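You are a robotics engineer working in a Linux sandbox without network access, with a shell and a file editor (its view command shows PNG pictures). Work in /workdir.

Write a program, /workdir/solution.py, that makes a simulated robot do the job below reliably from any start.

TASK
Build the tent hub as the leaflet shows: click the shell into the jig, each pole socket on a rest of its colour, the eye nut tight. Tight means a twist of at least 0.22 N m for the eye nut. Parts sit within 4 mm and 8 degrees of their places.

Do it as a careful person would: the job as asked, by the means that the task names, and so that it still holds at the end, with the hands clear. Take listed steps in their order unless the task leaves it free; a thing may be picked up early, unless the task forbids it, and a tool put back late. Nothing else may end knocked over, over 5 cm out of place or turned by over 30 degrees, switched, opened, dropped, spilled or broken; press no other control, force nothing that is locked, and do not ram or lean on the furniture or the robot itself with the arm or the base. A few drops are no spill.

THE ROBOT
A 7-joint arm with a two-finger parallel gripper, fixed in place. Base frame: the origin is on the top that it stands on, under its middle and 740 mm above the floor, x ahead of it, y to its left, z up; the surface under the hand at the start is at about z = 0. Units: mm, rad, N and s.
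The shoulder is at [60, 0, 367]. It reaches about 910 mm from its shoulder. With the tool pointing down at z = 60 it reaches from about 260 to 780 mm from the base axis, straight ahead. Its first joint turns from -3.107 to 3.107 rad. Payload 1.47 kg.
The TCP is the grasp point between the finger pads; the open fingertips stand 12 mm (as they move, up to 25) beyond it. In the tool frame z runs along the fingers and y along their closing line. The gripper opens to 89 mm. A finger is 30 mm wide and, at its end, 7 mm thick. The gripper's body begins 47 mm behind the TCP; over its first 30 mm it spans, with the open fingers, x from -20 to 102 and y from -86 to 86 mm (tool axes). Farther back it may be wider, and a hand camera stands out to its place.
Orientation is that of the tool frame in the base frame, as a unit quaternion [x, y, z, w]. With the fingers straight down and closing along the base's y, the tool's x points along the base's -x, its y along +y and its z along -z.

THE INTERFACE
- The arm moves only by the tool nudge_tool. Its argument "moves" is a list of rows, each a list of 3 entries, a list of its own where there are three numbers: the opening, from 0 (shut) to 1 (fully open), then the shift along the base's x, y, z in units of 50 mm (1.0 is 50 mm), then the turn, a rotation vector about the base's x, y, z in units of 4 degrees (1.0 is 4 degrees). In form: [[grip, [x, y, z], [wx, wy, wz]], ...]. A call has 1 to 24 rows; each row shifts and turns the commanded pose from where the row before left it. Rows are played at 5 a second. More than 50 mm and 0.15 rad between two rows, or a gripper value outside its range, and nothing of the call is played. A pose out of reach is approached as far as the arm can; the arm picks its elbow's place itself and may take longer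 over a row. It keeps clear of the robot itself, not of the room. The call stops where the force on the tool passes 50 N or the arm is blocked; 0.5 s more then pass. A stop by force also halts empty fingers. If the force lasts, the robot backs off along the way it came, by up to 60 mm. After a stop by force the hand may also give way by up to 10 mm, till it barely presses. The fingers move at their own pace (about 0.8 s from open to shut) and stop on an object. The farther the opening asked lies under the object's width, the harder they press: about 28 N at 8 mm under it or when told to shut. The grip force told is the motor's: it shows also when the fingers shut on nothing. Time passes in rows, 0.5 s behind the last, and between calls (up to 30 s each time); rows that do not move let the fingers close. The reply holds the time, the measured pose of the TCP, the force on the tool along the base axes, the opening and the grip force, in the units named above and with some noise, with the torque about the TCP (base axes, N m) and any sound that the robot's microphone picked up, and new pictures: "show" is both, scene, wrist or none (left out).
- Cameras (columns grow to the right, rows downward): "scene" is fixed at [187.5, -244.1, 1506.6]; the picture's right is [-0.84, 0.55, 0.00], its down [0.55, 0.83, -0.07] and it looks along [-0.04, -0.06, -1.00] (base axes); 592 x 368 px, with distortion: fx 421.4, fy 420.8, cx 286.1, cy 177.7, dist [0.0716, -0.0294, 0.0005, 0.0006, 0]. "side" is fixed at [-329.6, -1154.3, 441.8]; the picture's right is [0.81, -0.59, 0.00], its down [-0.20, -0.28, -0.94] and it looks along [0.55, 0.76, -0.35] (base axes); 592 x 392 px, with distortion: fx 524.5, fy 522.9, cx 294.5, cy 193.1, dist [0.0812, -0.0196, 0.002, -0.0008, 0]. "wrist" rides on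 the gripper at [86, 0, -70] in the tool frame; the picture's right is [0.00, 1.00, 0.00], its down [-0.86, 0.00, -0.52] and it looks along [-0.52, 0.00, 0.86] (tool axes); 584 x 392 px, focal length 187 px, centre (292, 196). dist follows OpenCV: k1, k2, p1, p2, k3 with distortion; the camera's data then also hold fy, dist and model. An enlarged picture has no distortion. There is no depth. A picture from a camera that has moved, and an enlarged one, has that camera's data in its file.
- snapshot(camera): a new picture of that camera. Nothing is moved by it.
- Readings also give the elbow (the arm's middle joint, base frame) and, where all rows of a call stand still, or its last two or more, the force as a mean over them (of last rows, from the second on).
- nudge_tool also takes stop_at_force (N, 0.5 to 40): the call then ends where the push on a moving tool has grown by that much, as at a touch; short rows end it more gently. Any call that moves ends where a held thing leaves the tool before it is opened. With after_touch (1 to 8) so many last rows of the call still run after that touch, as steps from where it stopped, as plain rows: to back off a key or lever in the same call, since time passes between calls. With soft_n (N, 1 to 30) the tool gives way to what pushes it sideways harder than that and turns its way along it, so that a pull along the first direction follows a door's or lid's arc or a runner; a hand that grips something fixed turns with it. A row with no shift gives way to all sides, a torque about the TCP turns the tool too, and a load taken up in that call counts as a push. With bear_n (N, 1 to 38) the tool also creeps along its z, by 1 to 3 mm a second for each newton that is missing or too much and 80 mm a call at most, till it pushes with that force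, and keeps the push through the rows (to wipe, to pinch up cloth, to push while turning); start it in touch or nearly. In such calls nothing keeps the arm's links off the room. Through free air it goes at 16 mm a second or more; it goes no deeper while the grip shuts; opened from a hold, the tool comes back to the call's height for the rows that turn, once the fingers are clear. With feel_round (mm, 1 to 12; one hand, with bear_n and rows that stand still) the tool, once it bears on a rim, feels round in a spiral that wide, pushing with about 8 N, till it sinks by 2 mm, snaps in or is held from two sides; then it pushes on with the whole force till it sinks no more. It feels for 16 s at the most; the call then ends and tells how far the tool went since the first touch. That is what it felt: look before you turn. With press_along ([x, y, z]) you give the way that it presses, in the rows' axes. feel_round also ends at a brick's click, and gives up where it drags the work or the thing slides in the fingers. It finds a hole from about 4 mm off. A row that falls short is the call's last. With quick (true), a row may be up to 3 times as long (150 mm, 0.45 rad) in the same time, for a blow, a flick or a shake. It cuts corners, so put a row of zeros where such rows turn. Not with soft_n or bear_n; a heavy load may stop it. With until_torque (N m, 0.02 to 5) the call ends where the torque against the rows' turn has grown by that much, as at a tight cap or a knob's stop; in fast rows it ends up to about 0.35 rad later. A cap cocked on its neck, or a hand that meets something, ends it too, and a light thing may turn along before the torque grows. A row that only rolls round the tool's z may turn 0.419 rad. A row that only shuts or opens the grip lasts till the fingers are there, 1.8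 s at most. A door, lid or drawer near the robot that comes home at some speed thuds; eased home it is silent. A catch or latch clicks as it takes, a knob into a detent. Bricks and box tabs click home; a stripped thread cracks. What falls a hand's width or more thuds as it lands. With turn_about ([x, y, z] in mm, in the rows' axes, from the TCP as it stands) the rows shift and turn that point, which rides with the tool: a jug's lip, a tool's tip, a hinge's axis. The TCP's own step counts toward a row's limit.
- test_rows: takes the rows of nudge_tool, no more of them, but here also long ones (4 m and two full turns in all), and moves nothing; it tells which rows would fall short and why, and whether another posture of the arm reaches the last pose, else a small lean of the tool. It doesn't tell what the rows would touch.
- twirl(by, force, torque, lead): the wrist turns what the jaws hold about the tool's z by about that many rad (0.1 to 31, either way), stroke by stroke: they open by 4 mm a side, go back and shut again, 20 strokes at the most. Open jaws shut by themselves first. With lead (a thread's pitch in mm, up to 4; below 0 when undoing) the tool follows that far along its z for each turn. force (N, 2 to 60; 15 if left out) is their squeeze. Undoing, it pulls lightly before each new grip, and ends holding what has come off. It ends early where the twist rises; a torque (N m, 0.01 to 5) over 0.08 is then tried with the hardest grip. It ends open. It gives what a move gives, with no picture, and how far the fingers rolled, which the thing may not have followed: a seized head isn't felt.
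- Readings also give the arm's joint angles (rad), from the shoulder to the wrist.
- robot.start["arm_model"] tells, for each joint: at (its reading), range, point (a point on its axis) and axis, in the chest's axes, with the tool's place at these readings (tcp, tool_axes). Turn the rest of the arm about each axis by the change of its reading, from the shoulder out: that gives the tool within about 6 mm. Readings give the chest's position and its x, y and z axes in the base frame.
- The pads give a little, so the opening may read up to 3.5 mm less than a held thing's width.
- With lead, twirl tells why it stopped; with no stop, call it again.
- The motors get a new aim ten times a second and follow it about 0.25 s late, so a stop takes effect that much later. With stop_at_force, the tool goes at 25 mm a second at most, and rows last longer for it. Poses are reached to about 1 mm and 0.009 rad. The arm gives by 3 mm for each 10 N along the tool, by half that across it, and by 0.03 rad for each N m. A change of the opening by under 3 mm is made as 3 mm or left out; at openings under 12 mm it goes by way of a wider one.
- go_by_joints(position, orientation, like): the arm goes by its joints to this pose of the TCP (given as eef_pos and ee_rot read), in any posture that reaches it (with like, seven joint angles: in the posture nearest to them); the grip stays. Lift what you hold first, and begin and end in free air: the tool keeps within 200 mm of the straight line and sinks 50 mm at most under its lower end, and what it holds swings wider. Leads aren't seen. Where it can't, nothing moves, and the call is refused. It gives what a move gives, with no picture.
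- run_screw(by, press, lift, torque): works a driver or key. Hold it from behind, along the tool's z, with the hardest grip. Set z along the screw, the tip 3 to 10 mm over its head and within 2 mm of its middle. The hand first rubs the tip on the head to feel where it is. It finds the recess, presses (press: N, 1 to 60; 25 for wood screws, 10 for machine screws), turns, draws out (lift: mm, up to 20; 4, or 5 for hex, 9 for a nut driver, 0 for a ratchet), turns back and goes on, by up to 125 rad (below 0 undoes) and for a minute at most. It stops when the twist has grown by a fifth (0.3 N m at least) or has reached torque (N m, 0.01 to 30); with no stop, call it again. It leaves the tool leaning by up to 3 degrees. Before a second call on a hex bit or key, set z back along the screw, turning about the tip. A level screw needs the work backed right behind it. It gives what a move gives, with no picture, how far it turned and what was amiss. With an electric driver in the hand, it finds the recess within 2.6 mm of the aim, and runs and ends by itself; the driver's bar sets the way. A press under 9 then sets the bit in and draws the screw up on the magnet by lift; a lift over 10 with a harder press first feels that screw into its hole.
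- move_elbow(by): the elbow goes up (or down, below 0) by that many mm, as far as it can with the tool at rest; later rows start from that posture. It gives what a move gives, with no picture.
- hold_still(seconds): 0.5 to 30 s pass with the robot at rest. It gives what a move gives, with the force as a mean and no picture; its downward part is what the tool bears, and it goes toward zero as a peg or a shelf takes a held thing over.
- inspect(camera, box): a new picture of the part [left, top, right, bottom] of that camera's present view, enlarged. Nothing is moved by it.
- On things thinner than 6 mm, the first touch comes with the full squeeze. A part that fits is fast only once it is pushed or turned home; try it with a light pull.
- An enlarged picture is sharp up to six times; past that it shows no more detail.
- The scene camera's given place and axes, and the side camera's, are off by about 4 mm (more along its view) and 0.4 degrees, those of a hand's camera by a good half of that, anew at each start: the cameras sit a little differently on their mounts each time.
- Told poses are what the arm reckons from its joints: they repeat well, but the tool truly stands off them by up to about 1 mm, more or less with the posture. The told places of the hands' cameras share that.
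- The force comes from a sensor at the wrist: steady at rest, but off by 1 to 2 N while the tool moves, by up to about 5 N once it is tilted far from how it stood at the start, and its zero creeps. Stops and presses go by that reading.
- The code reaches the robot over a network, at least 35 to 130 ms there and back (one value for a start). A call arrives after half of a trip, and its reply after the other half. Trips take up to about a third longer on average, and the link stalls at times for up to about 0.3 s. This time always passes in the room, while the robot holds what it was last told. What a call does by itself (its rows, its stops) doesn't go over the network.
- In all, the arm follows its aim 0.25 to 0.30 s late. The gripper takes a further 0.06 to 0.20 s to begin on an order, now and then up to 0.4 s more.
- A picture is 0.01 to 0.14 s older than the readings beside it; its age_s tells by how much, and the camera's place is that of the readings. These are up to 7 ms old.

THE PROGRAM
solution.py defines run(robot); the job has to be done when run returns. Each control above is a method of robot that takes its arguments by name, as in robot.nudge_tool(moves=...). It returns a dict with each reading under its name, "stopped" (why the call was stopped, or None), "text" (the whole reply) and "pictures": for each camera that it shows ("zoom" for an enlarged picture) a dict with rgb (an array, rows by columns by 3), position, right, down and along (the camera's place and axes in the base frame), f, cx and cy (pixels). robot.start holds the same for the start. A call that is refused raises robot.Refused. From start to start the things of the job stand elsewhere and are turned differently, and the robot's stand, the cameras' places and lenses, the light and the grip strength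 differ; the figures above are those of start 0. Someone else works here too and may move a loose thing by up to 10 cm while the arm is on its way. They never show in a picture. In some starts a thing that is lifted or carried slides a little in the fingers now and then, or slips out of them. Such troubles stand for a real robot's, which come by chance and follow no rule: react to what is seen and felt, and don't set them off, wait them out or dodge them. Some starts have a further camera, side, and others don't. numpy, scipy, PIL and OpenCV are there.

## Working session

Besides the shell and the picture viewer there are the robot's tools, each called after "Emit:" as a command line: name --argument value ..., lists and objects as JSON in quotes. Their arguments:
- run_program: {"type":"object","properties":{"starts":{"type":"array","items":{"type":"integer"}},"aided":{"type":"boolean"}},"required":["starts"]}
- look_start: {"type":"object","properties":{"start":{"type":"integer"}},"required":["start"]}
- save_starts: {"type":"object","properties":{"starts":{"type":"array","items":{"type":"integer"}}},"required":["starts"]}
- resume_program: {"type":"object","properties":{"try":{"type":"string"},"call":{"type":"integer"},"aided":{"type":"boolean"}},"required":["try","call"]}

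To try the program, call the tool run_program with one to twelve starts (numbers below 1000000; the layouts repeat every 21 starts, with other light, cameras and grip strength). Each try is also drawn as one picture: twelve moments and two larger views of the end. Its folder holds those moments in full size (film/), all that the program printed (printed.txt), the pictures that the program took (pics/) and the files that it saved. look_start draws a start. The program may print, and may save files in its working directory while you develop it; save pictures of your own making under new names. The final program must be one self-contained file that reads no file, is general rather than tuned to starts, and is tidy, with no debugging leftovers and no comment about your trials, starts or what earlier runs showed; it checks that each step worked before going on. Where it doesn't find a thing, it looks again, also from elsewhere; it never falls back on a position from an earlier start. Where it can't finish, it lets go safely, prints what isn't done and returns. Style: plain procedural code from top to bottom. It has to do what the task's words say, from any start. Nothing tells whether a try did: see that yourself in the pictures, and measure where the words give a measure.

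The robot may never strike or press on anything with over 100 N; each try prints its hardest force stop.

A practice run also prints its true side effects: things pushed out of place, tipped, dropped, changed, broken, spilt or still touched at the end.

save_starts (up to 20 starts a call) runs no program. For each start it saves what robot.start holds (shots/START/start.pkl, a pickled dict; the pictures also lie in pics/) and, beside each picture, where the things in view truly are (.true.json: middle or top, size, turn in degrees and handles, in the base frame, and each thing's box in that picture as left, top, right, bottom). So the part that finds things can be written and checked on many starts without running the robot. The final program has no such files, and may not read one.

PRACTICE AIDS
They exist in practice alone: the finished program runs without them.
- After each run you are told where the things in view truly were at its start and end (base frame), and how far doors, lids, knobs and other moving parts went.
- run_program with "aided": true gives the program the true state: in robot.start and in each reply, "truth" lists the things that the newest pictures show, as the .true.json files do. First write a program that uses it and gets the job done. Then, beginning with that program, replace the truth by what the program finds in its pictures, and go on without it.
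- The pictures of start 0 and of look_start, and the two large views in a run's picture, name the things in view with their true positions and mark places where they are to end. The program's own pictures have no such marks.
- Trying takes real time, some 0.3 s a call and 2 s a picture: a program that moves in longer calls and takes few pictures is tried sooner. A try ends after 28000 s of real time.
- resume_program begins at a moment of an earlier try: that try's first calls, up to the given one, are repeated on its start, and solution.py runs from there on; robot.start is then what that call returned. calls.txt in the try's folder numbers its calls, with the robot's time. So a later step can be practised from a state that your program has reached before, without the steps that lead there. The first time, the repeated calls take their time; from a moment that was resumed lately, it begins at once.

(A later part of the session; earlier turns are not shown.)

```bash
cd /workdir; cat dev/p3_vision.py
```

```text
# ---------------------------------------------------------------- finding things in pictures

def axes_of(picture):
    pose = frame(picture['position'])
    pose[:3, :3] = Rotation.from_matrix(np.array([picture[k] for k in ('right', 'down', 'along')]).T).as_matrix()
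    return pose


def view_of(picture, pose, screens=()):
    """A picture with its camera's pose and the (shape, pose) pairs that may hide things in it."""
    rgb = cv2.GaussianBlur(picture['rgb'].astype(np.float32), (0, 0), 0.8)
    return dict(rgb=rgb, tone=np.sqrt(rgb / 255), pose=pose, f=picture['f'], screens=list(screens),
                centre=np.array([picture['cx'], picture['cy']]) - 0.5, size=np.array(rgb.shape[1::-1]))


def project(view, points):
    local = put(inv(view['pose']), points)
    return view['centre'] + view['f'] * local[..., :2] / np.maximum(local[..., 2:], 1)


def pixel_size(view, point):
    return max(put(inv(view['pose']), point)[2], 30) / view['f']


def sample(image, pixels, border=cv2.BORDER_CONSTANT):
    pixels = np.asarray(pixels, np.float32).clip(-9999, 9999)
    return cv2.remap(image, pixels, None, cv2.INTER_LINEAR, borderMode=border)


def in_sight(view, points):
    pixels = project(view, points)
    seen = np.all((pixels > 2) & (pixels < view['size'] - 3), axis=-1)
    for shape, pose in view['screens']:
        seen[seen] = ~hidden(shape, put(inv(pose), points[seen]), put(inv(pose), view['pose'][:3, 3]))
    return seen


def edges_of(view, name, pose, step):
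    """A thing's outline in the base frame, where it lies in the picture, and its direction there."""
    points, ways = outline(MODELS[name]['shape'], put(inv(pose), view['pose'][:3, 3]), step)
    points, ahead = put(pose, points), put(pose, points + ways)
    pixels = project(view, points)
    return points, pixels, unit(project(view, ahead) - pixels)


def tinted(name, rgb):
    """Whether these colours can be those of the thing."""
    red, green, blue = np.moveaxis(rgb + 4, -1, 0)
    grey = np.maximum(red, blue) < 1.5 * np.minimum(red, blue)
    return {'red socket': (red > 1.65 * green) & (green < 1.45 * blue),
            'blue socket': blue > 1.35 * red,
            'buffer ring': (green > 1.7 * blue) & (red < 1.6 * green),
            'washer': (red > 1.3 * blue) & (green > 1.15 * blue) | (red > 225),
            'jig': (red > 1.3 * blue) & (green > 1.1 * blue) | (blue > 200) & (red > 250),
            'socket rest': (red > 1.3 * blue) & (green > 1.1 * blue) | (blue > 200) & (red > 250),
            'shell': grey & (green < 125)}.get(name, grey)


def edge_field(view, blur):
    """Per pixel, the strength of the edge there times the cosine and sine of twice its angle."""
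    key = ('field', round(blur * 2))
    if key not in view:
        scale = max(round(blur * 2) / 2, 1)
        tone = cv2.GaussianBlur(view['tone'], (0, 0), 0.5 * scale)
        gx, gy = (cv2.Sobel(tone, cv2.CV_32F, i, 1 - i, scale=scale / 4) for i in (1, 0))
        tensor = np.dstack([(gy * gy - gx * gx).sum(2), -2 * (gx * gy).sum(2), (gx * gx + gy * gy).sum(2)])
        tensor = cv2.GaussianBlur(tensor, (0, 0), 0.6 * scale)
        view[key] = tensor[..., :2] / (tensor[..., 2:] + 0.06 ** 2)
    return view[key]


def agreement(view, name, pose, shifts, grain):
    """How well the picture's edges agree with the thing's outline at each shift of the pose."""
    size = MODELS[name]['size']
    points, _, ways = edges_of(view, name, pose, max(size / 12, 2))
    if not len(points):
        return np.zeros(len(shifts))
    keep = np.linspace(0, len(points) - 1, min(len(points), int(40 + size))).astype(int)
    points, (u, v) = points[keep], ways[keep].T
    field = edge_field(view, 0.8 * grain / pixel_size(view, points.mean(0)))
    camera = inv(view['pose'])
    local = put(camera, points).astype(np.float32) + (shifts @ camera[:3, :3].T).astype(np.float32)[:, None]
    found = sample(field, view['centre'].astype(np.float32) + view['f'] * local[..., :2] / np.maximum(local[..., 2:], 1))
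    return (found[..., 0] @ (u * u - v * v) + found[..., 1] @ (2 * u * v)) / len(points)


def grid(radius, step):
    line = np.arange(-int(radius / step), int(radius / step) + 1) * step
    points = np.stack(np.meshgrid(line, line, [0.0]), -1).reshape(-1, 3)
    return points[np.linalg.norm(points, axis=1) <= radius]


def search(views, name, places, grain, lying=None, count=1, facing=None):
    """The best (score, pose) pairs of a thing that lies at one of the places, turned any way or facing a point."""
    thing, view = MODELS[name], views[-1]
    lying = thing['lying'] if lying is None else lying
    places = places[np.any([in_sight(v, places + 10 * Z) for v in views], axis=0)]
    turns = np.arange(0, thing['repeat'] or 1e-6, 1.5 * grain / thing['size'])
    cell_size = 0.25 * min(v['pose'][2, 3] for v in views)
    cells = np.floor(places[:, 0] / cell_size) * 1000 + np.floor(places[:, 1] / cell_size)
    results = []
    for cell, turn in product(np.unique(cells), turns):
        middle = places[cells == cell].mean(0)
        pose, shifts = frame(middle, turn * Z) @ lying, places[cells == cell] - middle
        if facing is not None and unit(facing - middle) @ pose[:3, 1] > -0.5:
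            continue
        if len(thing['painted']):
            colours = sample(view['rgb'], project(view, put(pose, thing['painted'][::2]) + shifts[:, None]))
            shifts = shifts[(tinted(name, colours) & colours.any(-1)).mean(1) > 0.55]
        if len(shifts):
            scores = np.mean([agreement(v, name, pose, shifts, grain) for v in views], axis=0)
            results += [(scores[i], moved(pose, shifts[i])) for i in np.argsort(-scores)[:1 if len(turns) > 1 else 8]]
    best = []
    for score, pose in sorted(results, key=lambda result: -result[0]):
        if len(best) < count and all(np.linalg.norm(middle_of(name, pose) - middle_of(name, other)) > 15 for _, other in best):
            best.append((score, pose))
    return best


def middle_of(name, pose):
    return put(pose, inv(MODELS[name]['lying'])[:3, 3] * Z)


def measure(view, name, pose, reach):
    """Match the outline with the nearest edges. Gives, for each point that is in sight, its place,
    the direction across the outline, how far the edge lies that way (mm) and the edge's weight."""
    scale = pixel_size(view, middle_of(name, pose))
    points, pixels, ways = edges_of(view, name, pose, max(1.2, 3 * scale))
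    seen = in_sight(view, points)
    points, pixels, ways = points[seen], pixels[seen], ways[seen]
    if len(points) < 12:
        return np.zeros((0, 3)), np.zeros((0, 3)), np.zeros(0), np.zeros(0)
    across = ways[:, ::-1] * [1, -1]
    span = int(np.clip(reach / scale, 2, 30))
    steps = np.arange(-span - 2, span + 3)
    left, mid, right = (sample(view['tone'], (pixels + a * ways)[:, None] + steps[:, None] * across[:, None],
                               cv2.BORDER_REPLICATE) for a in (-1.5, 0, 1.5))
    profile = (left + mid + right) / 3
    slope = np.linalg.norm(profile[:, 2:] - profile[:, :-2], axis=-1)
    inner = slope[:, 1:-1]
    crooked = np.linalg.norm(right - left, axis=-1)[:, 2:-2]
    strength = (inner >= slope[:, 2:]) * (inner >= slope[:, :-2]) * inner / (inner + crooked + 0.035)
    row, best = np.arange(len(points)), (strength * np.exp(-(steps[2:-2] / span) ** 2)).argmax(1)
    a, b, c = slope[row, best], slope[row, best + 1], slope[row, best + 2]
    offset = steps[2:-2][best] + np.clip(0.5 * (a - c) / (a - 2 * b + c - 1e-9), -0.5, 0.5)
    local = put(inv(view['pose']), points)
    normal = np.column_stack([across, -(across * local[:, :2]).sum(1) / local[:, 2]])
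    length = np.linalg.norm(normal, axis=1)
    normal = normal @ view['pose'][:3, :3].T / length[:, None]
    return points, normal, offset * local[:, 2] / view['f'] / length, strength[row, best]


def solve(slopes, offsets, weights, slack, drift, reach):
    """Robust least squares, with each unknown held to its first value within its slack."""
    step, hold = np.zeros(len(slack)), 1 / np.asarray(slack, float) ** 2
    for _ in range(6):
        w = weights / (1 + ((offsets - slopes @ step) / max(reach / 3, 0.2)) ** 2)
        step = np.linalg.solve(slopes.T @ (slopes * w[:, None]) + np.diag(hold), slopes.T @ (w * offsets) - hold * drift)
    return step


def fit(views, name, pose, slack, reaches=(3, 2, 1.2, 0.8, 0.6)):
    """Refine a pose on the edges in the views. The slack tells how far it may shift (mm) and turn
    (rad) along the three axes. Gives the pose and the share of its outline that the last view shows."""
    drift = np.zeros(6)
    for reach in reaches:
        pivot = middle_of(name, pose)
        points, normals, offsets, weights = map(np.concatenate, zip(*(measure(v, name, pose, reach) for v in views)))
        if not len(points):
            return pose, 0
        slopes = np.hstack([normals, np.cross(points - pivot, normals)])
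        step = solve(slopes, offsets, weights * 300 * len(views) / len(points), slack, drift, reach)
        pose = frame(pivot + step[:3], step[3:]) @ frame(-pivot) @ pose
        drift += step
    return pose, quality(views[-1], name, pose)


def quality(view, name, pose):
    """From 0 to 1: how well the edges and the colour in the view bear out this pose."""
    tolerance = max(0.7, 1.2 * pixel_size(view, middle_of(name, pose)))
    _, _, offsets, weights = measure(view, name, pose, 2 * tolerance)
    painted = put(pose, MODELS[name]['painted'])
    painted = painted[in_sight(view, painted)]
    if not len(offsets) or len(painted) > 2 and tinted(name, sample(view['rgb'], project(view, painted)[None])).mean() < 0.5:
        return 0
    return np.mean(weights * np.exp(-(offsets / tolerance) ** 2))


def calibrate(views, jig):
    """Fit the jig's pose and the error of the camera's mount together, on views from several sides."""
    told, fix, drift = [view['pose'] for view in views], np.eye(4), np.zeros(12)
    for reach in (8, 6, 4, 3, 2, 1.5, 1, 1):
        parts = []
        for view, pose in zip(views, told):
            view['pose'] = pose @ fix
            points, normals, offsets, weights = measure(view, 'jig', jig, reach)
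            axes, eye = view['pose'][:3, :3], view['pose'][:3, 3]
            parts.append((np.hstack([normals, np.cross(points - jig[:3, 3], normals),
                                     -normals @ axes, -np.cross(points - eye, normals) @ axes]), offsets, weights))
        step = solve(*map(np.concatenate, zip(*parts)), [20, 20, 0.01, 1e-5, 1e-5, 0.2] + [3] * 3 + [0.006] * 3, drift, reach)
        jig, fix, drift = moved(jig, step[:3], step[3:6]), fix @ frame(step[6:9], step[9:]), drift + step
    for view, pose in zip(views, told):
        view['pose'] = pose @ fix
    return jig, fix


def share_seen(view, name, pose):
    points = edges_of(view, name, pose, MODELS[name]['size'] / 10)[0]
    return in_sight(view, points).sum() / max(len(points), 1)
```

```bash
cd /workdir; cat dev/p4_plan.py
```

```text
# ---------------------------------------------------------------- the arm's reach and the room around it

SHOULDER = np.array([60.0, 0, 0])
state = {}


def frames(places, turns):
    poses = np.tile(np.eye(4), (len(turns), 1, 1))
    poses[:, :3, :3] = Rotation.from_rotvec(turns).as_matrix()
    poses[:, :3, 3] = places
    return poses


def put_all(poses, points):
    return points @ poses[:, :3, :3].transpose(0, 2, 1) + poses[:, None, :3, 3]


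def arm_at(joints):
    """For rows of joint angles: the tool's pose, and a point on each joint's axis and its direction."""
    arm, pose, points, axes = state['arm'], np.tile(state['chest'], (len(joints), 1, 1)), [], []
    for angles, at, point, axis in zip(joints.T, arm['at'], arm['point'], arm['axis']):
        points.append(pose[:, :3, :3] @ point + pose[:, :3, 3])
        axes.append(pose[:, :3, :3] @ axis)
        pose = pose @ frames(point, np.outer(angles - at, axis)) @ frame(-np.array(point))
    tool = frame(arm['tcp'], Rotation.from_matrix(np.transpose(arm['tool_axes'])).as_rotvec())
    return pose @ tool, np.stack(points, 1), np.stack(axes, 1)


def postures(poses, seeds=None):
    """Joint angles for tool poses, and a cost for each: high near the limits, infinite out of reach."""
    low, high = np.transpose(state['arm']['range'])
    joints = np.zeros((len(poses), 7)) + ([0, 0.4, 0, 2.1, 0, 0.6, 0] if seeds is None else seeds)
    if seeds is None:
        joints[:, 0] = heading((poses[:, :3, 3] - 200 * poses[:, :3, 2] - SHOULDER).T)
        joints[:, 6] = np.angle(np.exp(1j * (joints[:, 0] - heading(poses[:, :3, 1].T) - np.pi / 2)))
    for turn in range(30):
        tool, points, axes = arm_at(joints)
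        error = np.hstack([(poses[:, :3, 3] - tool[:, :3, 3]) / 300,
                           Rotation.from_matrix(poses[:, :3, :3] @ tool[:, :3, :3].transpose(0, 2, 1)).as_rotvec()])
        slopes = np.dstack([np.cross(axes, tool[:, None, :3, 3] - points) / 300, axes])
        square = slopes.transpose(0, 2, 1) @ slopes
        pull = -joints * [0, 0, 0.2, 0, 0.2, 0, 0] * (turn < 20 and seeds is None)
        rest = error[..., None] - slopes.transpose(0, 2, 1) @ pull[..., None]
        step = pull + (slopes @ np.linalg.solve(square + 0.002 * np.eye(6), rest))[..., 0]
        joints = np.clip(joints + step / np.maximum(np.abs(step).max(1, keepdims=True) / 0.4, 1), low + 0.08, high - 0.08)
    strain = np.column_stack([-0.6 - joints[:, 1], 0.9 - joints[:, 3], joints[:, 3] - 2.75, np.abs(joints[:, 4]) - 1,
                              np.abs(joints[:, 2]) - 0.35, 0.3 * (np.abs(joints[:, 6]) - 1.6),
                              8 * (0.1 - np.linalg.eigvalsh(square)[:, 0].clip(0) ** 0.5)])
    return joints, np.where(np.abs(error).max(1) < 0.002, ((strain.clip(0) / 0.3) ** 2).sum(1), np.inf)


def room_near(centre, cell, things):
    """For each of some heights, a map of the level distance to whatever stands higher."""
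    origin = centre[:2] - 256 * cell
    solids = [put(t['pose'], s['corners']) for t in things for s in MODELS[t['name']]['shape']]
    solids = [c for c in solids if np.all(c[:, :2].max(0) > origin) and np.all(c[:, :2].min(0) < origin + 512 * cell)]
    levels = np.unique([0, *range(20, 280, 30), *(np.ceil(c[:, 2].max() * 2 - 0.01) / 2 for c in solids)]).clip(0)
    maps = [np.zeros((512, 512), np.float32)]
    for level in levels:
        free = np.ones((512, 512), np.uint8)
        for corners in solids:
            above = corners[:, 2] > level + 0.01
            if above.any():
                high, low = corners[above, None], corners[~above]
                cut = low + (level - low[:, 2:]) / (high[..., 2:] - low[:, 2:]) * (high - low)
                points = np.vstack([corners[above], cut.reshape(-1, 3)])[:, :2]
                cv2.fillConvexPoly(free, cv2.convexHull(np.int32(np.round((points - origin) / cell))), 0)
        maps.append(cv2.distanceTransform(free, cv2.DIST_L2, 3).clip(0, 999) * cell)
    return dict(origin=origin, cell=cell, levels=levels, maps=np.array(maps))


def clearance(room, points, margins):
    """For each row of points, the least room to the side beyond their margins (below 0: blocked)."""
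    column, row = np.moveaxis(np.round((points[..., :2] - room['origin']) / room['cell']).astype(int).clip(0, 511), -1, 0)
    return (room['maps'][np.searchsorted(room['levels'], points[..., 2] - margins), row, column] - margins).min(-1)


def hand_clearance(room, poses, width, spare=0):
    points = []
    for s in hand_shape(width):
        points += [np.linspace(a, b, 10) for a, b in s['lines']]
        points += [(s['corners'] + s['corners'][:, None]).reshape(-1, 3) / 2]
    points = np.unique(np.vstack(points).round(1), axis=0)
    margins = 1 + spare + 0.07 * (fingertip(width) - points[:, 2])
    return clearance(room, put_all(poses, points), margins)


def arm_clearance(joints):
    """The room between the forearm or wrist and the table, the leaflet or what stands on the jig."""
    points = arm_at(joints)[1]
    points = np.concatenate([np.linspace(points[:, a], points[:, b], 7, axis=1) for a, b in ((3, 5), (5, 6))], axis=1)
    room = points[..., 2] - 25
    for thing in state['things']:
        if thing['name'] in ('leaflet', 'shell'):
            room = np.minimum(room, depth(MODELS[thing['name']]['shape'], put(inv(thing['pose']), points)))
    return room.min(1) - 70


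def outward(place):
    return unit((place - SHOULDER) * [1, 1, 0])


def radius(places):
    return np.linalg.norm((places - SHOULDER)[..., :2], axis=-1)


def things_named(name):
    return [t for t in state['things'] if t['name'] == name]


def others(thing):
    return [t for t in state['things'] if t is not thing]


def rated(poses, costs, room, width):
    """Tool poses that are clear and in reach, as (cost, index, joints), the cheapest first."""
    free = hand_clearance(room, poses, width)
    costs = costs + np.where(free < 0, np.inf, 3 / (1 + free.clip(0) / 1.5))
    for refused in state['refused']:
        costs[np.abs((poses - refused)[:, :3] / [0.15, 0.15, 0.15, 70]).max((1, 2)) < 1] = np.inf
    keep = np.flatnonzero(np.isfinite(costs))
    if not len(keep):
        return []
    joints, strain = postures(poses[keep])
    costs = costs[keep] + strain + np.where(arm_clearance(joints) < 0, np.inf, 0)
    return [(costs[i], keep[i], joints[i]) for i in np.argsort(costs) if np.isfinite(costs[i])]


def legs_between(ends, angles):
    """Poses and joint angles from one end to the other, so close that the tool keeps its height between them."""
    bow = np.abs(arm_at(angles.mean(0)[None])[0][0] - ends.mean(0))[:3, 3] @ [0.15, 0.15, 1]
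    angles = np.linspace(*angles, int(np.sqrt(bow / 35)) + 2)
    poses = arm_at(angles)[0]
    poses[:, 2, 3] = np.linspace(*ends[:, 2, 3], len(poses))
    poses[[0, -1]] = ends
    return poses, *postures(poses, angles)


def route(goal, joints, load):
    """The lowest way to the goal: straight up and, if need be, away from the robot, across in legs that the
    joints run, and down again. Gives the poses of these three parts. The load is points in the tool's axes."""
    start, things = state['tool'], others(state['held'])
    room, open_room = (room_near((start[:3, 3] + goal[:3, 3]) / 2, 4, some)
                       for some in (things, [t for t in things if t['name'] != 'stand']))
    near = radius(np.array([start[:3, 3], goal[:3, 3]])) < 300
    for height in np.arange(min(start[2, 3], goal[2, 3]), 480, 15):
        raised = np.array([moved(pose, max(height - pose[2, 3], 0) * Z) for pose in (start, goal)])
        for out in (0, 70, 130) if near.any() else (0,):
            ends = np.array([moved(pose, out * close * outward(pose[:3, 3])) for pose, close in zip(raised, near)])
            angles, costs = postures(np.vstack([ends, raised]), [state['joints'], joints] * 2)
            if np.isinf(costs[1::2]).any() or np.isinf(costs[::2]).any() and (out or height > start[2, 3]):
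                continue
            poses, angles, costs = legs_between(ends, angles[:2])
            path = np.vstack([np.linspace(a, b, 40) for a, b in zip(angles, angles[1:])])
            across, slides = arm_at(path)[0], np.vstack(np.linspace(raised, ends, 12))
            rise, slid, carried = (put_all(tools, load) for tools in (np.linspace(start, raised[0], 10), slides, across))
            if np.isfinite(costs[1:]).all() and min(
                    hand_clearance(room, across, state['width'], 10).min(), arm_clearance(path).min(),
                    hand_clearance(room, slides, state['width'], -3).min(), clearance(open_room, slid, 5).min(),
                    clearance(room, carried, 14).min(), depth(MODELS['stand']['shape'], np.vstack([rise, slid])).min() - 3) > 0:
                return [raised[0], ends[0]], list(zip(poses[1:], angles[1:])), [raised[1], goal]
    return None


# ---------------------------------------------------------------- choosing grips and places

# Width between the pads, height of the grip on the part, and how far below that the fingers may reach.
GRIPS = {'shell': (13.8, 42, 9), 'buffer ring': (36, 13, 4.5), 'cover': (38, 12, 6), 'washer': (29.8, 5.5, 4),
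         'red socket': (17.4, 9, 7), 'blue socket': (17.4, 9, 7), 'eye nut': (38.8, 32, 5.8)}


def grip_at(point, closing, pitch, width, opening, below):
    """The tool's pose with the pads' lowest corner so far below the point, and a cost for how little
    of the pads bears on the part."""
    down = unit(np.cross(closing, np.cross(-Z, closing)))
    along = np.cos(pitch) * down + np.sin(pitch) * np.cross(closing, down)
    side = np.cross(closing, along)
    below -= (opening / 2 + 7) * abs(closing[2])
    inset = min(15.5, below / (2 * abs(side[2]) + 1e-6))
    deep = (below - inset * abs(side[2])) / max(-along[2], 0.1)
    pose = np.eye(4)
    pose[:3] = np.column_stack([side, closing, along,
                                point + np.sign(side[2]) * (15.5 - inset) * side - (fingertip(width) - deep) * along])
    return pose, (12 / deep + 6 / inset + 3 * (1 + along[2]) if deep > 1.8 else np.inf)


def grips_on(thing, opening):
    """All the ways to take a part where it lies: tool poses and their costs."""
    name, pose = thing['name'], thing['pose']
    width, height, below = GRIPS[name]
    pitches = np.arange(-42, 43, 7) * DEG
    if 'socket' in name:
        level = unit(np.cross(pose[:3, 2], Z))
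        grips = [(put(pose, at * Z), side * put(frame(turn=roll * DEG * pose[:3, 2]), level), pitch, 0.1 * abs(at - 6))
                 for at in (-8, -1, 5, 10, 22, 34, 45) for side in (-1, 1) for roll in (-10, -5, 0, 5, 10) for pitch in pitches]
    elif name == 'eye nut':
        grips = [(put(pose, height * Z), side * pose[:3, 0], pitch, 0) for side in (-1, 1) for pitch in np.arange(-64, 65, 4) * DEG]
    else:
        grips = [(put(pose, height * Z), pose[:3, :3] @ way, pitch, 0) for way in around(np.arange(36) * 10 * DEG) for pitch in pitches]
    poses, costs = zip(*(grip_at(*grip[:3], width, opening, below) for grip in grips))
    return np.array(poses), np.array(costs) + [grip[3] for grip in grips]


def seats_for(name):
    """The poses in which the part is in its place on the jig."""
    jig = things_named('jig')[0]['pose']
    if 'socket' not in name:
        return [jig @ frame({'shell': 2, 'buffer ring': 16, 'cover': 34, 'washer': 51.2, 'eye nut': 59}[name] * Z)]
    seats = [jig @ frame(turn=angle * Z) @ frame([69, 0, 25], 90 * DEG * Y)
             for angle, colour in zip(SIXTHS, state['rests']) if colour == name]
    return [seat for seat in seats if all(np.linalg.norm((t['pose'] - seat)[:3, 3]) > 20
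                                          for t in state['things'] if t.get('seated'))]


def spun(poses, step):
    return np.array([pose @ frame(turn=angle * DEG * Z) for pose in poses for angle in range(0, 360, step)])


def free_spots(thing):
    """Places on the table, between the jig and where parts have lain, that have room around them."""
    jig = things_named('jig')[0]['pose'][:3, 3]
    spots = np.array([(jig + share * (place - jig)) * [1, 1, 0] for place in state['table'] for share in (1, 0.8, 0.6)])
    room = room_near(jig, 4, others(thing))
    free = clearance(room, spots[:, None] + 2 * Z, 0)
    cost = np.abs(radius(spots) - 490) / 60 + 150 / (free - MODELS[thing['name']]['size']).clip(1)
    return spots[np.argsort(cost)[:6]]


def targets_for(thing, errand):
    """The part's poses for an errand, their costs and the room around them. The errand is to 'seat' it,
    to 'stand' it up on the table or to 'shift' it to a free spot."""
    name = thing['name']
    if errand == 'seat':
        poses = spun(seats_for(name), {'shell': 60, 'red socket': 5, 'blue socket': 5}.get(name, 15))
        poses[:, 2, 3] += 8.5 * (name == 'buffer ring')
        return poses, np.zeros(len(poses)), room_near(poses[:, :3, 3].mean(0), 1, others(thing))
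    attitudes = [(resting_pose(thing), 0)]
    if errand == 'stand':
        attitudes = [(frame(12 * abs(np.sin(lean)) * Z, lean * X), 12 * abs(lean)) for lean in np.arange(-12, 13, 6) * DEG]
    poses, costs = map(np.array, zip(*[(frame(spot, turn * DEG * Z) @ attitude, cost + 0.3 * rank)
                                       for rank, spot in enumerate(free_spots(thing))
                                       for attitude, cost in attitudes for turn in range(0, 360, 20)]))
    if name == 'eye nut' and errand == 'shift':
        pointing = (poses[:, :3, 2] * outward(poses[:, :3, 3])).sum(1)
        costs += 20 * (1 - np.abs(pointing)) + np.abs(radius(poses[:, :3, 3]) - 520 + 90 * pointing) / 40
    return poses, costs, room_near(poses[:, :3, 3].mean(0), 2.5, others(thing))


def resting_pose(thing):
    """The part as it would rest on the table at the origin, with the same side up."""
    lying = MODELS[thing['name']]['lying']
    up = thing['pose'][2, :3]
    if 'socket' in thing['name']:
        return lying @ frame(turn=(np.pi - heading(up)) * Z)
    return lying @ frame(turn=np.pi * Z * (up @ lying[2, :3] < 0))


def set_down_choices(name, grip, targets):
    """Where the part, held with the tool at this pose in its own axes, can be let go:
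    (cost, its pose, joint angles), the best first."""
    poses, costs, room = targets
    tools = poses @ grip
    keep = np.flatnonzero((tools[:, 2, 2] < -0.3) & (np.abs(tools[:, 2, 1]) < 0.35))
    costs = costs + 6 * (1 + tools[:, 2, 2]) + 30 * tools[:, 2, 1] ** 2
    return [(cost, poses[keep[i]], joints) for cost, i, joints in rated(tools[keep], costs[keep], room, GRIPS[name][0] + 7)]


def plan_pick(thing, errand):
    """The best grip on the part with which the errand can be done: (cost, tool pose, joint angles, opening)."""
    name, picks = thing['name'], []
    room, targets = room_near(thing['pose'][:3, 3], 1, others(thing)), targets_for(thing, errand)
    for extra, penalty in ((12, 0), (6.5, 1.5)):
        opening = GRIPS[name][0] + extra
        poses, costs = grips_on(thing, opening)
        picks += [(cost + penalty, poses[i], joints, opening) for cost, i, joints in rated(poses, costs, room, opening)]
    best, tried = (np.inf, None, None, None), []
    for cost, pose, joints, opening in sorted(picks, key=lambda pick: pick[0]):
        grip = inv(thing['pose']) @ pose
        kind = grip[:3, 1:].ravel() if name == 'eye nut' else grip[2, [0, 2, 3]]
        if cost + 0.5 > best[0]:
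            break
        if not any(np.abs(kind - other).max() < 0.03 for other in tried):
            tried.append(kind)
            choices = set_down_choices(name, grip, targets)
            if choices and cost + 0.5 * choices[0][0] < best[0]:
                best = (cost + 0.5 * choices[0][0], pose, joints, opening)
    return best


def plan_push(thing):
    """A way to slide a part that can't be gripped into the open with the shut fingers:
    (the tool's first pose, its joint angles, its last pose), or None."""
    name, pose = thing['name'], thing['pose']
    middle, core = middle_of(name, pose), put(pose, MODELS[name]['painted'])
    room, full_room = (room_near(middle, 1, things) for things in (others(thing), state['things']))
    fixed_room = room_near(middle, 1, [t for t in others(thing) if t['name'] not in GRIPS or t.get('seated')])
    turns = np.array([0, 8, -8, 180, 188, 172] if 'socket' in name else range(0, 360, 15)) * DEG
    ways = []
    for way in around(heading(pose[:3, 2]) + turns):
        track = core + np.linspace(5, 55, 8)[:, None, None] * way
        if clearance(fixed_room, track, 2).min() > 0:
            end = middle + 55 * way
            ways.append((150 / (clearance(room, track[-1] * [1, 1, 0] + 4 * Z, 0) + 15)
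                         + max(radius(end) - 650, 250 - radius(end), 0) / 15, way))
    options = []
    for cost, way in sorted(ways, key=lambda option: option[0])[:5]:
        rear = middle + way * ((put(pose, corners_of(name)) - middle) @ way).min()
        for quarter, lean, height, back in product(range(4), (0, -18, 18, -36, 36), (3, 10, 14), (14, 24, 34)):
            tool = (frame(turn=lean * DEG * np.cross(Z, outward(middle))) @ frame(turn=(heading(way) + quarter * np.pi / 2) * Z)
                    @ frame(turn=np.pi * X))
            tips = put(tool, [(x, y, fingertip(0)) for x in (-15.5, 15.5) for y in (-7, 7)])
            tool[:3, 3] = (rear - back * way - tips.mean(0)) * [1, 1, 0] + (height - tips[:, 2].min()) * Z
            if height < middle[2] + 6:
                options.append((tool, moved(tool, (back + 45) * way), cost + abs(lean) / 15 + height / 10 + back / 20 + quarter % 2 * -0.5))
    if not options:
        return None
    firsts, lasts, costs = map(np.array, zip(*options))
    for share in (0.33, 0.67, 1):
        costs[hand_clearance(fixed_room, firsts + share * (lasts - firsts), 0) < 0] = np.inf
    for _, i, joints in rated(firsts, costs, full_room, 0):
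        if np.isfinite(postures(lasts[i:i + 1], joints)[1][0]):
            return firsts[i], joints, lasts[i]
    return None
```

```bash
cd /workdir; cat dev/p5_move.py dev/p6_find.py dev/p7_task.py
```

```text
# ---------------------------------------------------------------- moving and looking

def note(reply):
    tool = frame(reply['eef_pos'], Rotation.from_quat(reply['ee_rot']).as_rotvec())
    state.update(reply=reply, tool=tool, joints=np.array(reply['joint angles']), width=reply['gripper_width'])
    if reply['stopped']:
        state['aim'] = tool
    return reply


def move(robot, poses, step=30, swing=0.12, **options):
    """Go through the poses in straight rows. Tells whether the arm got through unstopped."""
    rows = []
    for pose in poses:
        shift, turn = gap(state['aim'], pose)
        count = int(np.ceil(max(np.linalg.norm(shift) / step, np.linalg.norm(turn) / swing) - 1e-3))
        rows += [[state['opening'] / 89, (shift / count / 50).tolist(), (turn / count / 4 / DEG).tolist()] for _ in range(count)]
        state['aim'] = pose
    return not any(note(robot.nudge_tool(moves=rows[i:i + 24], **options))['stopped'] for i in range(0, len(rows), 24))


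def stay(robot, count=1, **options):
    return note(robot.nudge_tool(moves=[[state['opening'] / 89, [0, 0, 0], [0, 0, 0]]] * count, **options))


def set_opening(robot, opening):
    state['opening'] = float(np.clip(opening, 0, 89))
    stay(robot)


def lift(robot, height, **options):
    return move(robot, [moved(state['aim'], height * Z)], **options)


def settle(robot, pose, point):
    """Correct small lags of the joints, so that the point, which rides with the tool, is over its place."""
    local = put(inv(pose), point)
    for _ in range(4):
        miss = point - put(state['tool'], local)
        if np.hypot(*miss[:2]) < 0.4 or not move(robot, [moved(state['aim'], 0.8 * miss * [1, 1, 0])]):
            return


def travel(robot, goal, joints=None):
    """Go to the goal round everything that is known. Tells whether the tool got there."""
    held = state['held']
    load = put(inv(state['grip']), corners_of(held['name'])) if held else np.zeros((1, 3))
    way = route(goal, postures(goal[None])[0][0] if joints is None else joints, load)
    if way is None:
        state['refused'].append(goal)
        return False
    up, legs, down = way
    if np.abs(up[-1] - state['tool']).max() > 2 and not move(robot, up):
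        return False
    for pose, angles in legs:
        try:
            note(robot.go_by_joints(position=pose[:3, 3].tolist(), like=angles.tolist(),
                                    orientation=Rotation.from_matrix(pose[:3, :3]).as_quat().tolist()))
        except robot.Refused:
            state['refused'].append(goal)
            return False
        if state['reply']['stopped']:
            return False
        state['aim'] = pose
    return move(robot, down)


def camera_view(camera):
    """Where a camera is now, as a view without a picture."""
    picture = state['cameras'][camera]
    pose = state['tool'] @ state['mount'] if camera == 'wrist' else axes_of(picture)
    return dict(pose=pose @ state['fix'][camera], f=picture['f'], centre=np.array([picture['cx'], picture['cy']]),
                size=np.array(picture['rgb'].shape[1::-1]), screens=[])


def take(robot, camera, centre, zoom):
    """An enlarged view round a pixel of the camera."""
    size = camera_view(camera)['size']
    half = size / 2 / np.clip(zoom, 1, 6)
    centre = np.clip(centre, half, size - half)
    picture = robot.inspect(camera=camera, box=np.round([*(centre - half), *(centre + half)]).tolist())['pictures']['zoom']
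    screens = [(MODELS[t['name']]['shape'], t['pose']) for t in things_named('leaflet') + things_named('stand')]
    return view_of(picture, axes_of(picture) @ state['fix'][camera], screens + [(hand_shape(state['width'])[1:], state['tool'])])


def look(robot, points, margin, camera='wrist'):
    """A view that holds the points and a margin round them."""
    whole = camera_view(camera)
    pixels = project(whole, points)
    span = np.ptp(pixels, axis=0) + 2 * margin / pixel_size(whole, points.mean(0))
    return take(robot, camera, (pixels.min(0) + pixels.max(0)) / 2, (whole['size'] / span).min())


# ---------------------------------------------------------------- knowing where things are

# The parts in the leaflet's order: how many there are, and the mark above which a sighting is trusted.
PARTS = {'shell': (1, 0.36), 'buffer ring': (1, 0.6), 'red socket': (2, 0.45), 'blue socket': (4, 0.45),
         'cover': (1, 0.66), 'washer': (1, 0.57), 'eye nut': (1, 0.41)}
FLAT = [20, 20, 0.05, 0.001, 0.001, 0.3]


def station(place, spin=0, pitch=0):
    """The tool pointing down, its camera turned by the spin from outward and raised by the pitch (degrees)."""
    return (frame(place, (heading(outward(place)) + spin * DEG) * Z) @ frame(turn=np.pi * X) @ frame(turn=pitch * DEG * Y))


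def jig_pose():
    return things_named('jig')[0]['pose']


def grounded(places):
    """The places, set on the table, the jig or the socket rest."""
    places = places * [1, 1, 0]
    for thing in things_named('jig') + things_named('socket rest'):
        plate = MODELS[thing['name']]['shape'][:1]
        places[depth(plate, put(inv(thing['pose']), places + Z)) < 0, 2] = plate[0]['corners'][:, 2].max()
    return places


def find_jig(robot):
    """Look for the jig from above the start, then from further places. Gives its rough pose and the views."""
    views = []
    lift(robot, max(380 - state['tool'][2, 3], 0))
    first = state['tool']
    for swing, inward in ((0, 0), (0, 1), (25, 1), (-25, 1), (55, 1), (-55, 1)):
        if inward:
            place = SHOULDER + put(frame(turn=swing * DEG * Z), 330 * outward(first[:3, 3])) + 420 * Z
            travel(robot, station(place, (heading(first[:3, 0]) - heading(outward(first[:3, 3]))) / DEG))
        views += [take(robot, camera, np.zeros(2), 1) for camera in ('scene', 'wrist')]
        fits = [fit([view], 'jig', pose, FLAT, (8, 5, 3, 2)) for view in views[-2:]
                for _, pose in search([view], 'jig', grid(800, 6) + SHOULDER, 6)]
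        if fits and max(good for _, good in fits) > 0.33:
            return max(fits, key=lambda result: result[1])[0], views
    raise RuntimeError('the jig was not found')


def learn_room(robot):
    """Find the jig and the leaflet, calibrate the wrist camera on the jig and read the colours of its rests."""
    jig, views = find_jig(robot)
    centre = jig[:3, 3]
    spin = np.angle(np.exp(1j * (heading(state['tool'][:3, 0]) - heading(outward(state['tool'][:3, 3]))))) / DEG
    travel(robot, station(centre + 380 * Z, spin))
    places = grid(300, 8)
    for spin, pitch in ((0, 18), (80, 15), (-80, 15), (150, 15)):
        travel(robot, station(centre + 380 * Z, spin, pitch))
        views += [take(robot, camera, np.zeros(2), 1) for camera in ('scene', 'wrist')]
        found = search(views[-5:], 'leaflet', centre + places[np.linalg.norm(places, axis=1) > 125], 8, facing=centre)
        leaflet = fit(views[-5:], 'leaflet', found[0][1], FLAT, (12, 8, 5, 3))[0]
        if max(quality(view, 'leaflet', leaflet) * share_seen(view, 'leaflet', leaflet) for view in views) > 0.33:
            break
    else:
        raise RuntimeError('the leaflet was not found')
    state['things'] += [dict(name='leaflet', pose=leaflet), dict(name='jig', pose=jig)]

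    close = []
    for spin, pitch, height in ((0, 18, 150), (-95, 0, 130), (95, 0, 130), (0, 0, 90)):
        if travel(robot, station(centre + height * Z, spin, pitch)):
            close.append(look(robot, put(jig, corners_of('jig')), 25))
    found = search(close, 'jig', centre + grid(36, 3), 3) if len(close) > 2 else []
    if found:
        jig, state['fix']['wrist'] = calibrate(close, found[0][1])
    if not found or np.median([quality(view, 'jig', jig) for view in close]) < 0.25:
        raise RuntimeError('the jig could not be measured')
    things_named('jig')[0]['pose'] = jig
    rests = put(jig, 104 * around(SIXTHS[:, None] + np.linspace(-0.12, 0.12, 7)) + 17 * Z)
    colours = np.sum([sample(view['rgb'], project(view, rests)) * in_sight(view, rests)[..., None] for view in close], (0, 2))
    reds = np.argsort(colours[:, 2] / colours[:, 0])[:2]
    state['rests'] = ['red socket' if i in reds else 'blue socket' for i in range(6)]


def missing():
    return [name for name, (count, _) in PARTS.items() if len(things_named(name)) < count]


def overlaps(name, pose):
    """Whether a part at this pose would be where another one is known to be."""
    def inside(a, b):
        return np.mean(depth(MODELS[a[0]]['shape'], put(inv(a[1]) @ b[1], MODELS[b[0]]['painted'])) < 5) > 0.3
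    return any(inside((t['name'], t['pose']), (name, pose)) or inside((name, pose), (t['name'], t['pose']))
               for t in state['things'] if t['name'] in PARTS)


def adopt(sightings, lowest):
    for mark, name, pose in sorted(sightings, key=lambda sighting: -sighting[0]):
        middle = middle_of(name, pose)
        doubted = any(name == other and np.linalg.norm((middle - place)[:2]) < 15 for other, place in state['doubted'])
        if mark > lowest + 0.1 * doubted and name in missing() and not overlaps(name, pose):
            state['things'].append(dict(name=name, pose=pose))
            if abs(middle[2]) < 12 and not grounded(middle[None])[0, 2]:
                state['table'].append(middle)


def scan(view):
    """Sightings of the missing parts in a view, as (mark, name, pose)."""
    places = jig_pose()[:3, 3] + grid(640, 3)
    places = places[(radius(places) < 950) & in_sight(view, places)]
    sightings = []
    for name in missing():
        for score, pose in search([view], name, grounded(places), 3, count=2 * PARTS[name][0] + 1):
            pose, good = fit([view], name, pose, [5, 5, 0.3, 0.01, 0.01, 0.3], (4, 3, 2, 1.5))
            sightings.append(((score + good) / 2 - PARTS[name][1] - max(0.85 - share_seen(view, name, pose), 0), name, pose))
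    return sightings


def find_board(view):
    """Keep the best sighting of the socket rest, which is in the way of the fingers."""
    places = grid(480, 6)
    for score, pose in search([view], 'socket rest', jig_pose()[:3, 3] + places[np.linalg.norm(places, axis=1) > 170], 6):
        pose, good = fit([view], 'socket rest', pose, FLAT, (8, 5, 3, 2))
        if (score + good) / 2 > max([0.42] + [t['mark'] for t in things_named('socket rest')]):
            state['things'] = [t for t in state['things'] if t['name'] != 'socket rest']
            state['things'].append(dict(name='socket rest', pose=pose, mark=(score + good) / 2))


def survey(robot):
    """Look over the table from above the jig, with one camera and then the other, till no part is missing."""
    centre, sightings = jig_pose()[:3, 3], []
    for spin, pitch, camera in ((0, 2, 'wrist'), (0, 22, 'wrist'), (0, -18, 'wrist'), (0, -18, 'scene'),
                                (90, 10, 'wrist'), (-90, 10, 'wrist'), (-90, 10, 'scene'), (160, 10, 'wrist')):
        board_sure = state.get('surveyed') or any(t['mark'] > 0.55 for t in things_named('socket rest'))
        if not missing() and board_sure:
            break
        if not travel(robot, station(centre + 380 * Z, spin, pitch)):
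            continue
        if not board_sure:
            find_board(take(robot, camera, np.zeros(2), 1))
        whole = camera_view(camera)
        if camera == 'wrist':
            tiles = [(whole['size'] * [x, 0.25], 2.1) for x in (0.5, 0.24, 0.76)]
        else:
            tiles = [(project(whole, centre) + [x, y], 2.7) for y in (0, -105, 105) for x in (-88, 88)]
        for pixel, zoom in tiles:
            if missing():
                sightings += scan(take(robot, camera, pixel, zoom))
                adopt(sightings, 0)
    adopt(sightings, -0.1)
    state['surveyed'] = True


def refit(view, thing, reach):
    """The best pose of a thing near where it was, and the quality of that fit."""
    name, pose = thing['name'], thing['pose']
    starts = [pose]
    if name == 'socket rest':
        starts = [pose @ frame(x * X, turn * Z) for x in (0, -41, 41) for turn in (0, np.pi)]
    elif reach:
        starts += [p for _, p in search([view], name, grounded(middle_of(name, pose) + grid(reach, 2)), 2, count=3)]
    fits = [fit([view], name, start, [5, 5, 0.05, 0.002, 0.002, 0.3], (5, 3, 2, 1.2, 0.8)) for start in starts]
    pose, good = max(fits, key=lambda result: result[1])
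    if name != 'socket rest':
        loose, better = fit([view], name, pose, [5, 5, 5, 0.2, 0.2, 0.2], (5, 4, 3, 2, 1.5, 1, 0.8))
        if better > good + 0.05:
            return loose, better
    return pose, good


def examine(robot, thing):
    """Look closely at a loose part and at its neighbours. A part that isn't there is forgotten."""
    name = thing['name']
    view = look(robot, put(thing['pose'], corners_of(name)), 40)
    pose, good = refit(view, thing, 30)
    if good < 0.28 or share_seen(view, name, pose) < 0.4:
        state['doubted'].append((name, middle_of(name, thing['pose'])))
        state['things'] = others(thing)
        return False
    thing['pose'] = pose
    for other in others(thing):
        if other['name'] in (*PARTS, 'socket rest') and not other.get('seated') and share_seen(view, other['name'], other['pose']) > 0.45:
            pose, good = refit(view, other, 0)
            if good > 0.35:
                other['pose'] = pose
    return True


def examine_held(robot):
    """Measure how the held part sits in the fingers. Tells whether it was seen there."""
    name, pose = state['held']['name'], inv(state['grip'])
    view = look(robot, put(state['tool'] @ pose, corners_of(name)), 10)
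    view.update(pose=inv(state['tool']) @ view['pose'], screens=[(view['screens'][-1][0], np.eye(4))])
    shifts, pad = grid(12, 1.5)[:, [0, 2, 1]], (fingertip(state['width']) - 5) * Z
    starts = []
    for pitch in np.arange(-24, 25, 6) * DEG:
        turned = frame(pad, pitch * Y) @ frame(-pad) @ pose
        scores = agreement(view, name, turned, shifts, 1.5)
        starts.append((scores.max(), moved(turned, shifts[scores.argmax()])))
    fits = [fit([view], name, start, [4, 1, 4, 0.03, 0.2, 0.08], (2.5, 1.5, 1, 0.7, 0.5))
            for start in (pose, max(starts, key=lambda start: start[0])[1])]
    pose, good = fits[fits[1][1] > fits[0][1] + 0.02]
    if good > 0.22:
        state['grip'] = inv(pose)
    return good > 0.22


# ---------------------------------------------------------------- handling the parts

HOVER = 58


def holding():
    return state['held'] is not None and abs(state['width'] - state['held_width']) < 5


def pick(robot, thing, errand):
    """Go over a part, look at it closely and take it. Tells whether it is in the hand."""
    for _ in range(4):
        _, pose, joints, opening = plan_pick(thing, errand)
        if pose is None:
            return False
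        hover = moved(pose, HOVER * Z)
        shift, turn = gap(state['tool'], hover)
        if thing.get('fresh') and np.linalg.norm(shift) < 45 and np.linalg.norm(turn) < 0.5:
            break
        state['opening'] = opening
        if not travel(robot, hover, joints):
            continue
        stay(robot) if abs(state['width'] - opening) > 3 else None
        thing['fresh'] = examine(robot, thing)
        if not thing['fresh']:
            return False
    else:
        return False
    thing['fresh'] = False
    state['opening'] = opening
    move(robot, [hover])
    if abs(state['width'] - opening) > 1.5:
        stay(robot)
    if move(robot, [moved(pose, 20 * Z)], 10, stop_at_force=6):
        settle(robot, moved(pose, 20 * Z), put(moved(pose, 20 * Z), 22 * Z))
        if not lift(robot, pose[2, 3] - state['tool'][2, 3], step=3, stop_at_force=5):
            lift(robot, 1)
    if state['tool'][2, 3] < pose[2, 3] + 4:
        set_opening(robot, 0)
        if abs(state['width'] - GRIPS[thing['name']][0]) < 4:
            part = inv(state['tool']) @ thing['pose']
            part[1, 3] -= put(part, GRIPS[thing['name']][1] * Z)[1]
            state.update(held=thing, held_width=state['width'], grip=inv(part))
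            lift(robot, 35, step=10)
            return holding()
        set_opening(robot, opening)
    lift(robot, HOVER)
    return False


def let_go(robot):
    """Open the fingers and draw them up, noting where the part was left."""
    thing = state['held']
    thing['pose'] = state['tool'] @ inv(state['grip'])
    set_opening(robot, state['held_width'] + 9)
    state['held'] = None
    lift(robot, HOVER, step=12)


def carry(robot, errand):
    """Bring the held part over its target and measure it there. Gives the target, or None."""
    thing = state['held']
    targets, seen = targets_for(thing, errand), False
    for _ in range(5):
        choices = set_down_choices(thing['name'], state['grip'], targets)
        if not choices or not holding():
            return None
        _, target, joints = min(choices, key=lambda choice: choice[0] + 0.5 * abs(choice[2][6] - state['joints'][6]))
        hover = moved(target @ state['grip'], HOVER * Z)
        shift, turn = gap(state['tool'], hover)
        if seen and np.linalg.norm(shift) < 25 and np.linalg.norm(turn) < 0.3:
            return target
        seen = travel(robot, hover, joints) and holding() and examine_held(robot)
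    return None


def set_down(robot, target, entry, force):
    """Lower the held part till it stops, after lining it up at the entry height. Gives how high it stays over the target."""
    pose = target @ state['grip']
    above = moved(pose, entry * Z)
    move(robot, [moved(pose, HOVER * Z)])
    if move(robot, [above], 10, stop_at_force=8):
        settle(robot, above, target[:3, 3] + entry * Z)
        lift(robot, -entry - 1 - 0.3 * force, step=2, stop_at_force=force)
    return state['tool'][2, 3] - pose[2, 3]


def begin(robot):
    start = robot.start
    state.clear()
    note(start)
    state.update(arm=start['arm_model'], chest=frame(start['chest position']), aim=state['tool'], opening=89.0,
                 held=None, refused=[], doubted=[], table=[], things=[dict(name='stand', pose=np.eye(4))],
                 cameras=start['pictures'], fix={camera: np.eye(4) for camera in start['pictures']},
                 mount=inv(state['tool']) @ axes_of(start['pictures']['wrist']))
```

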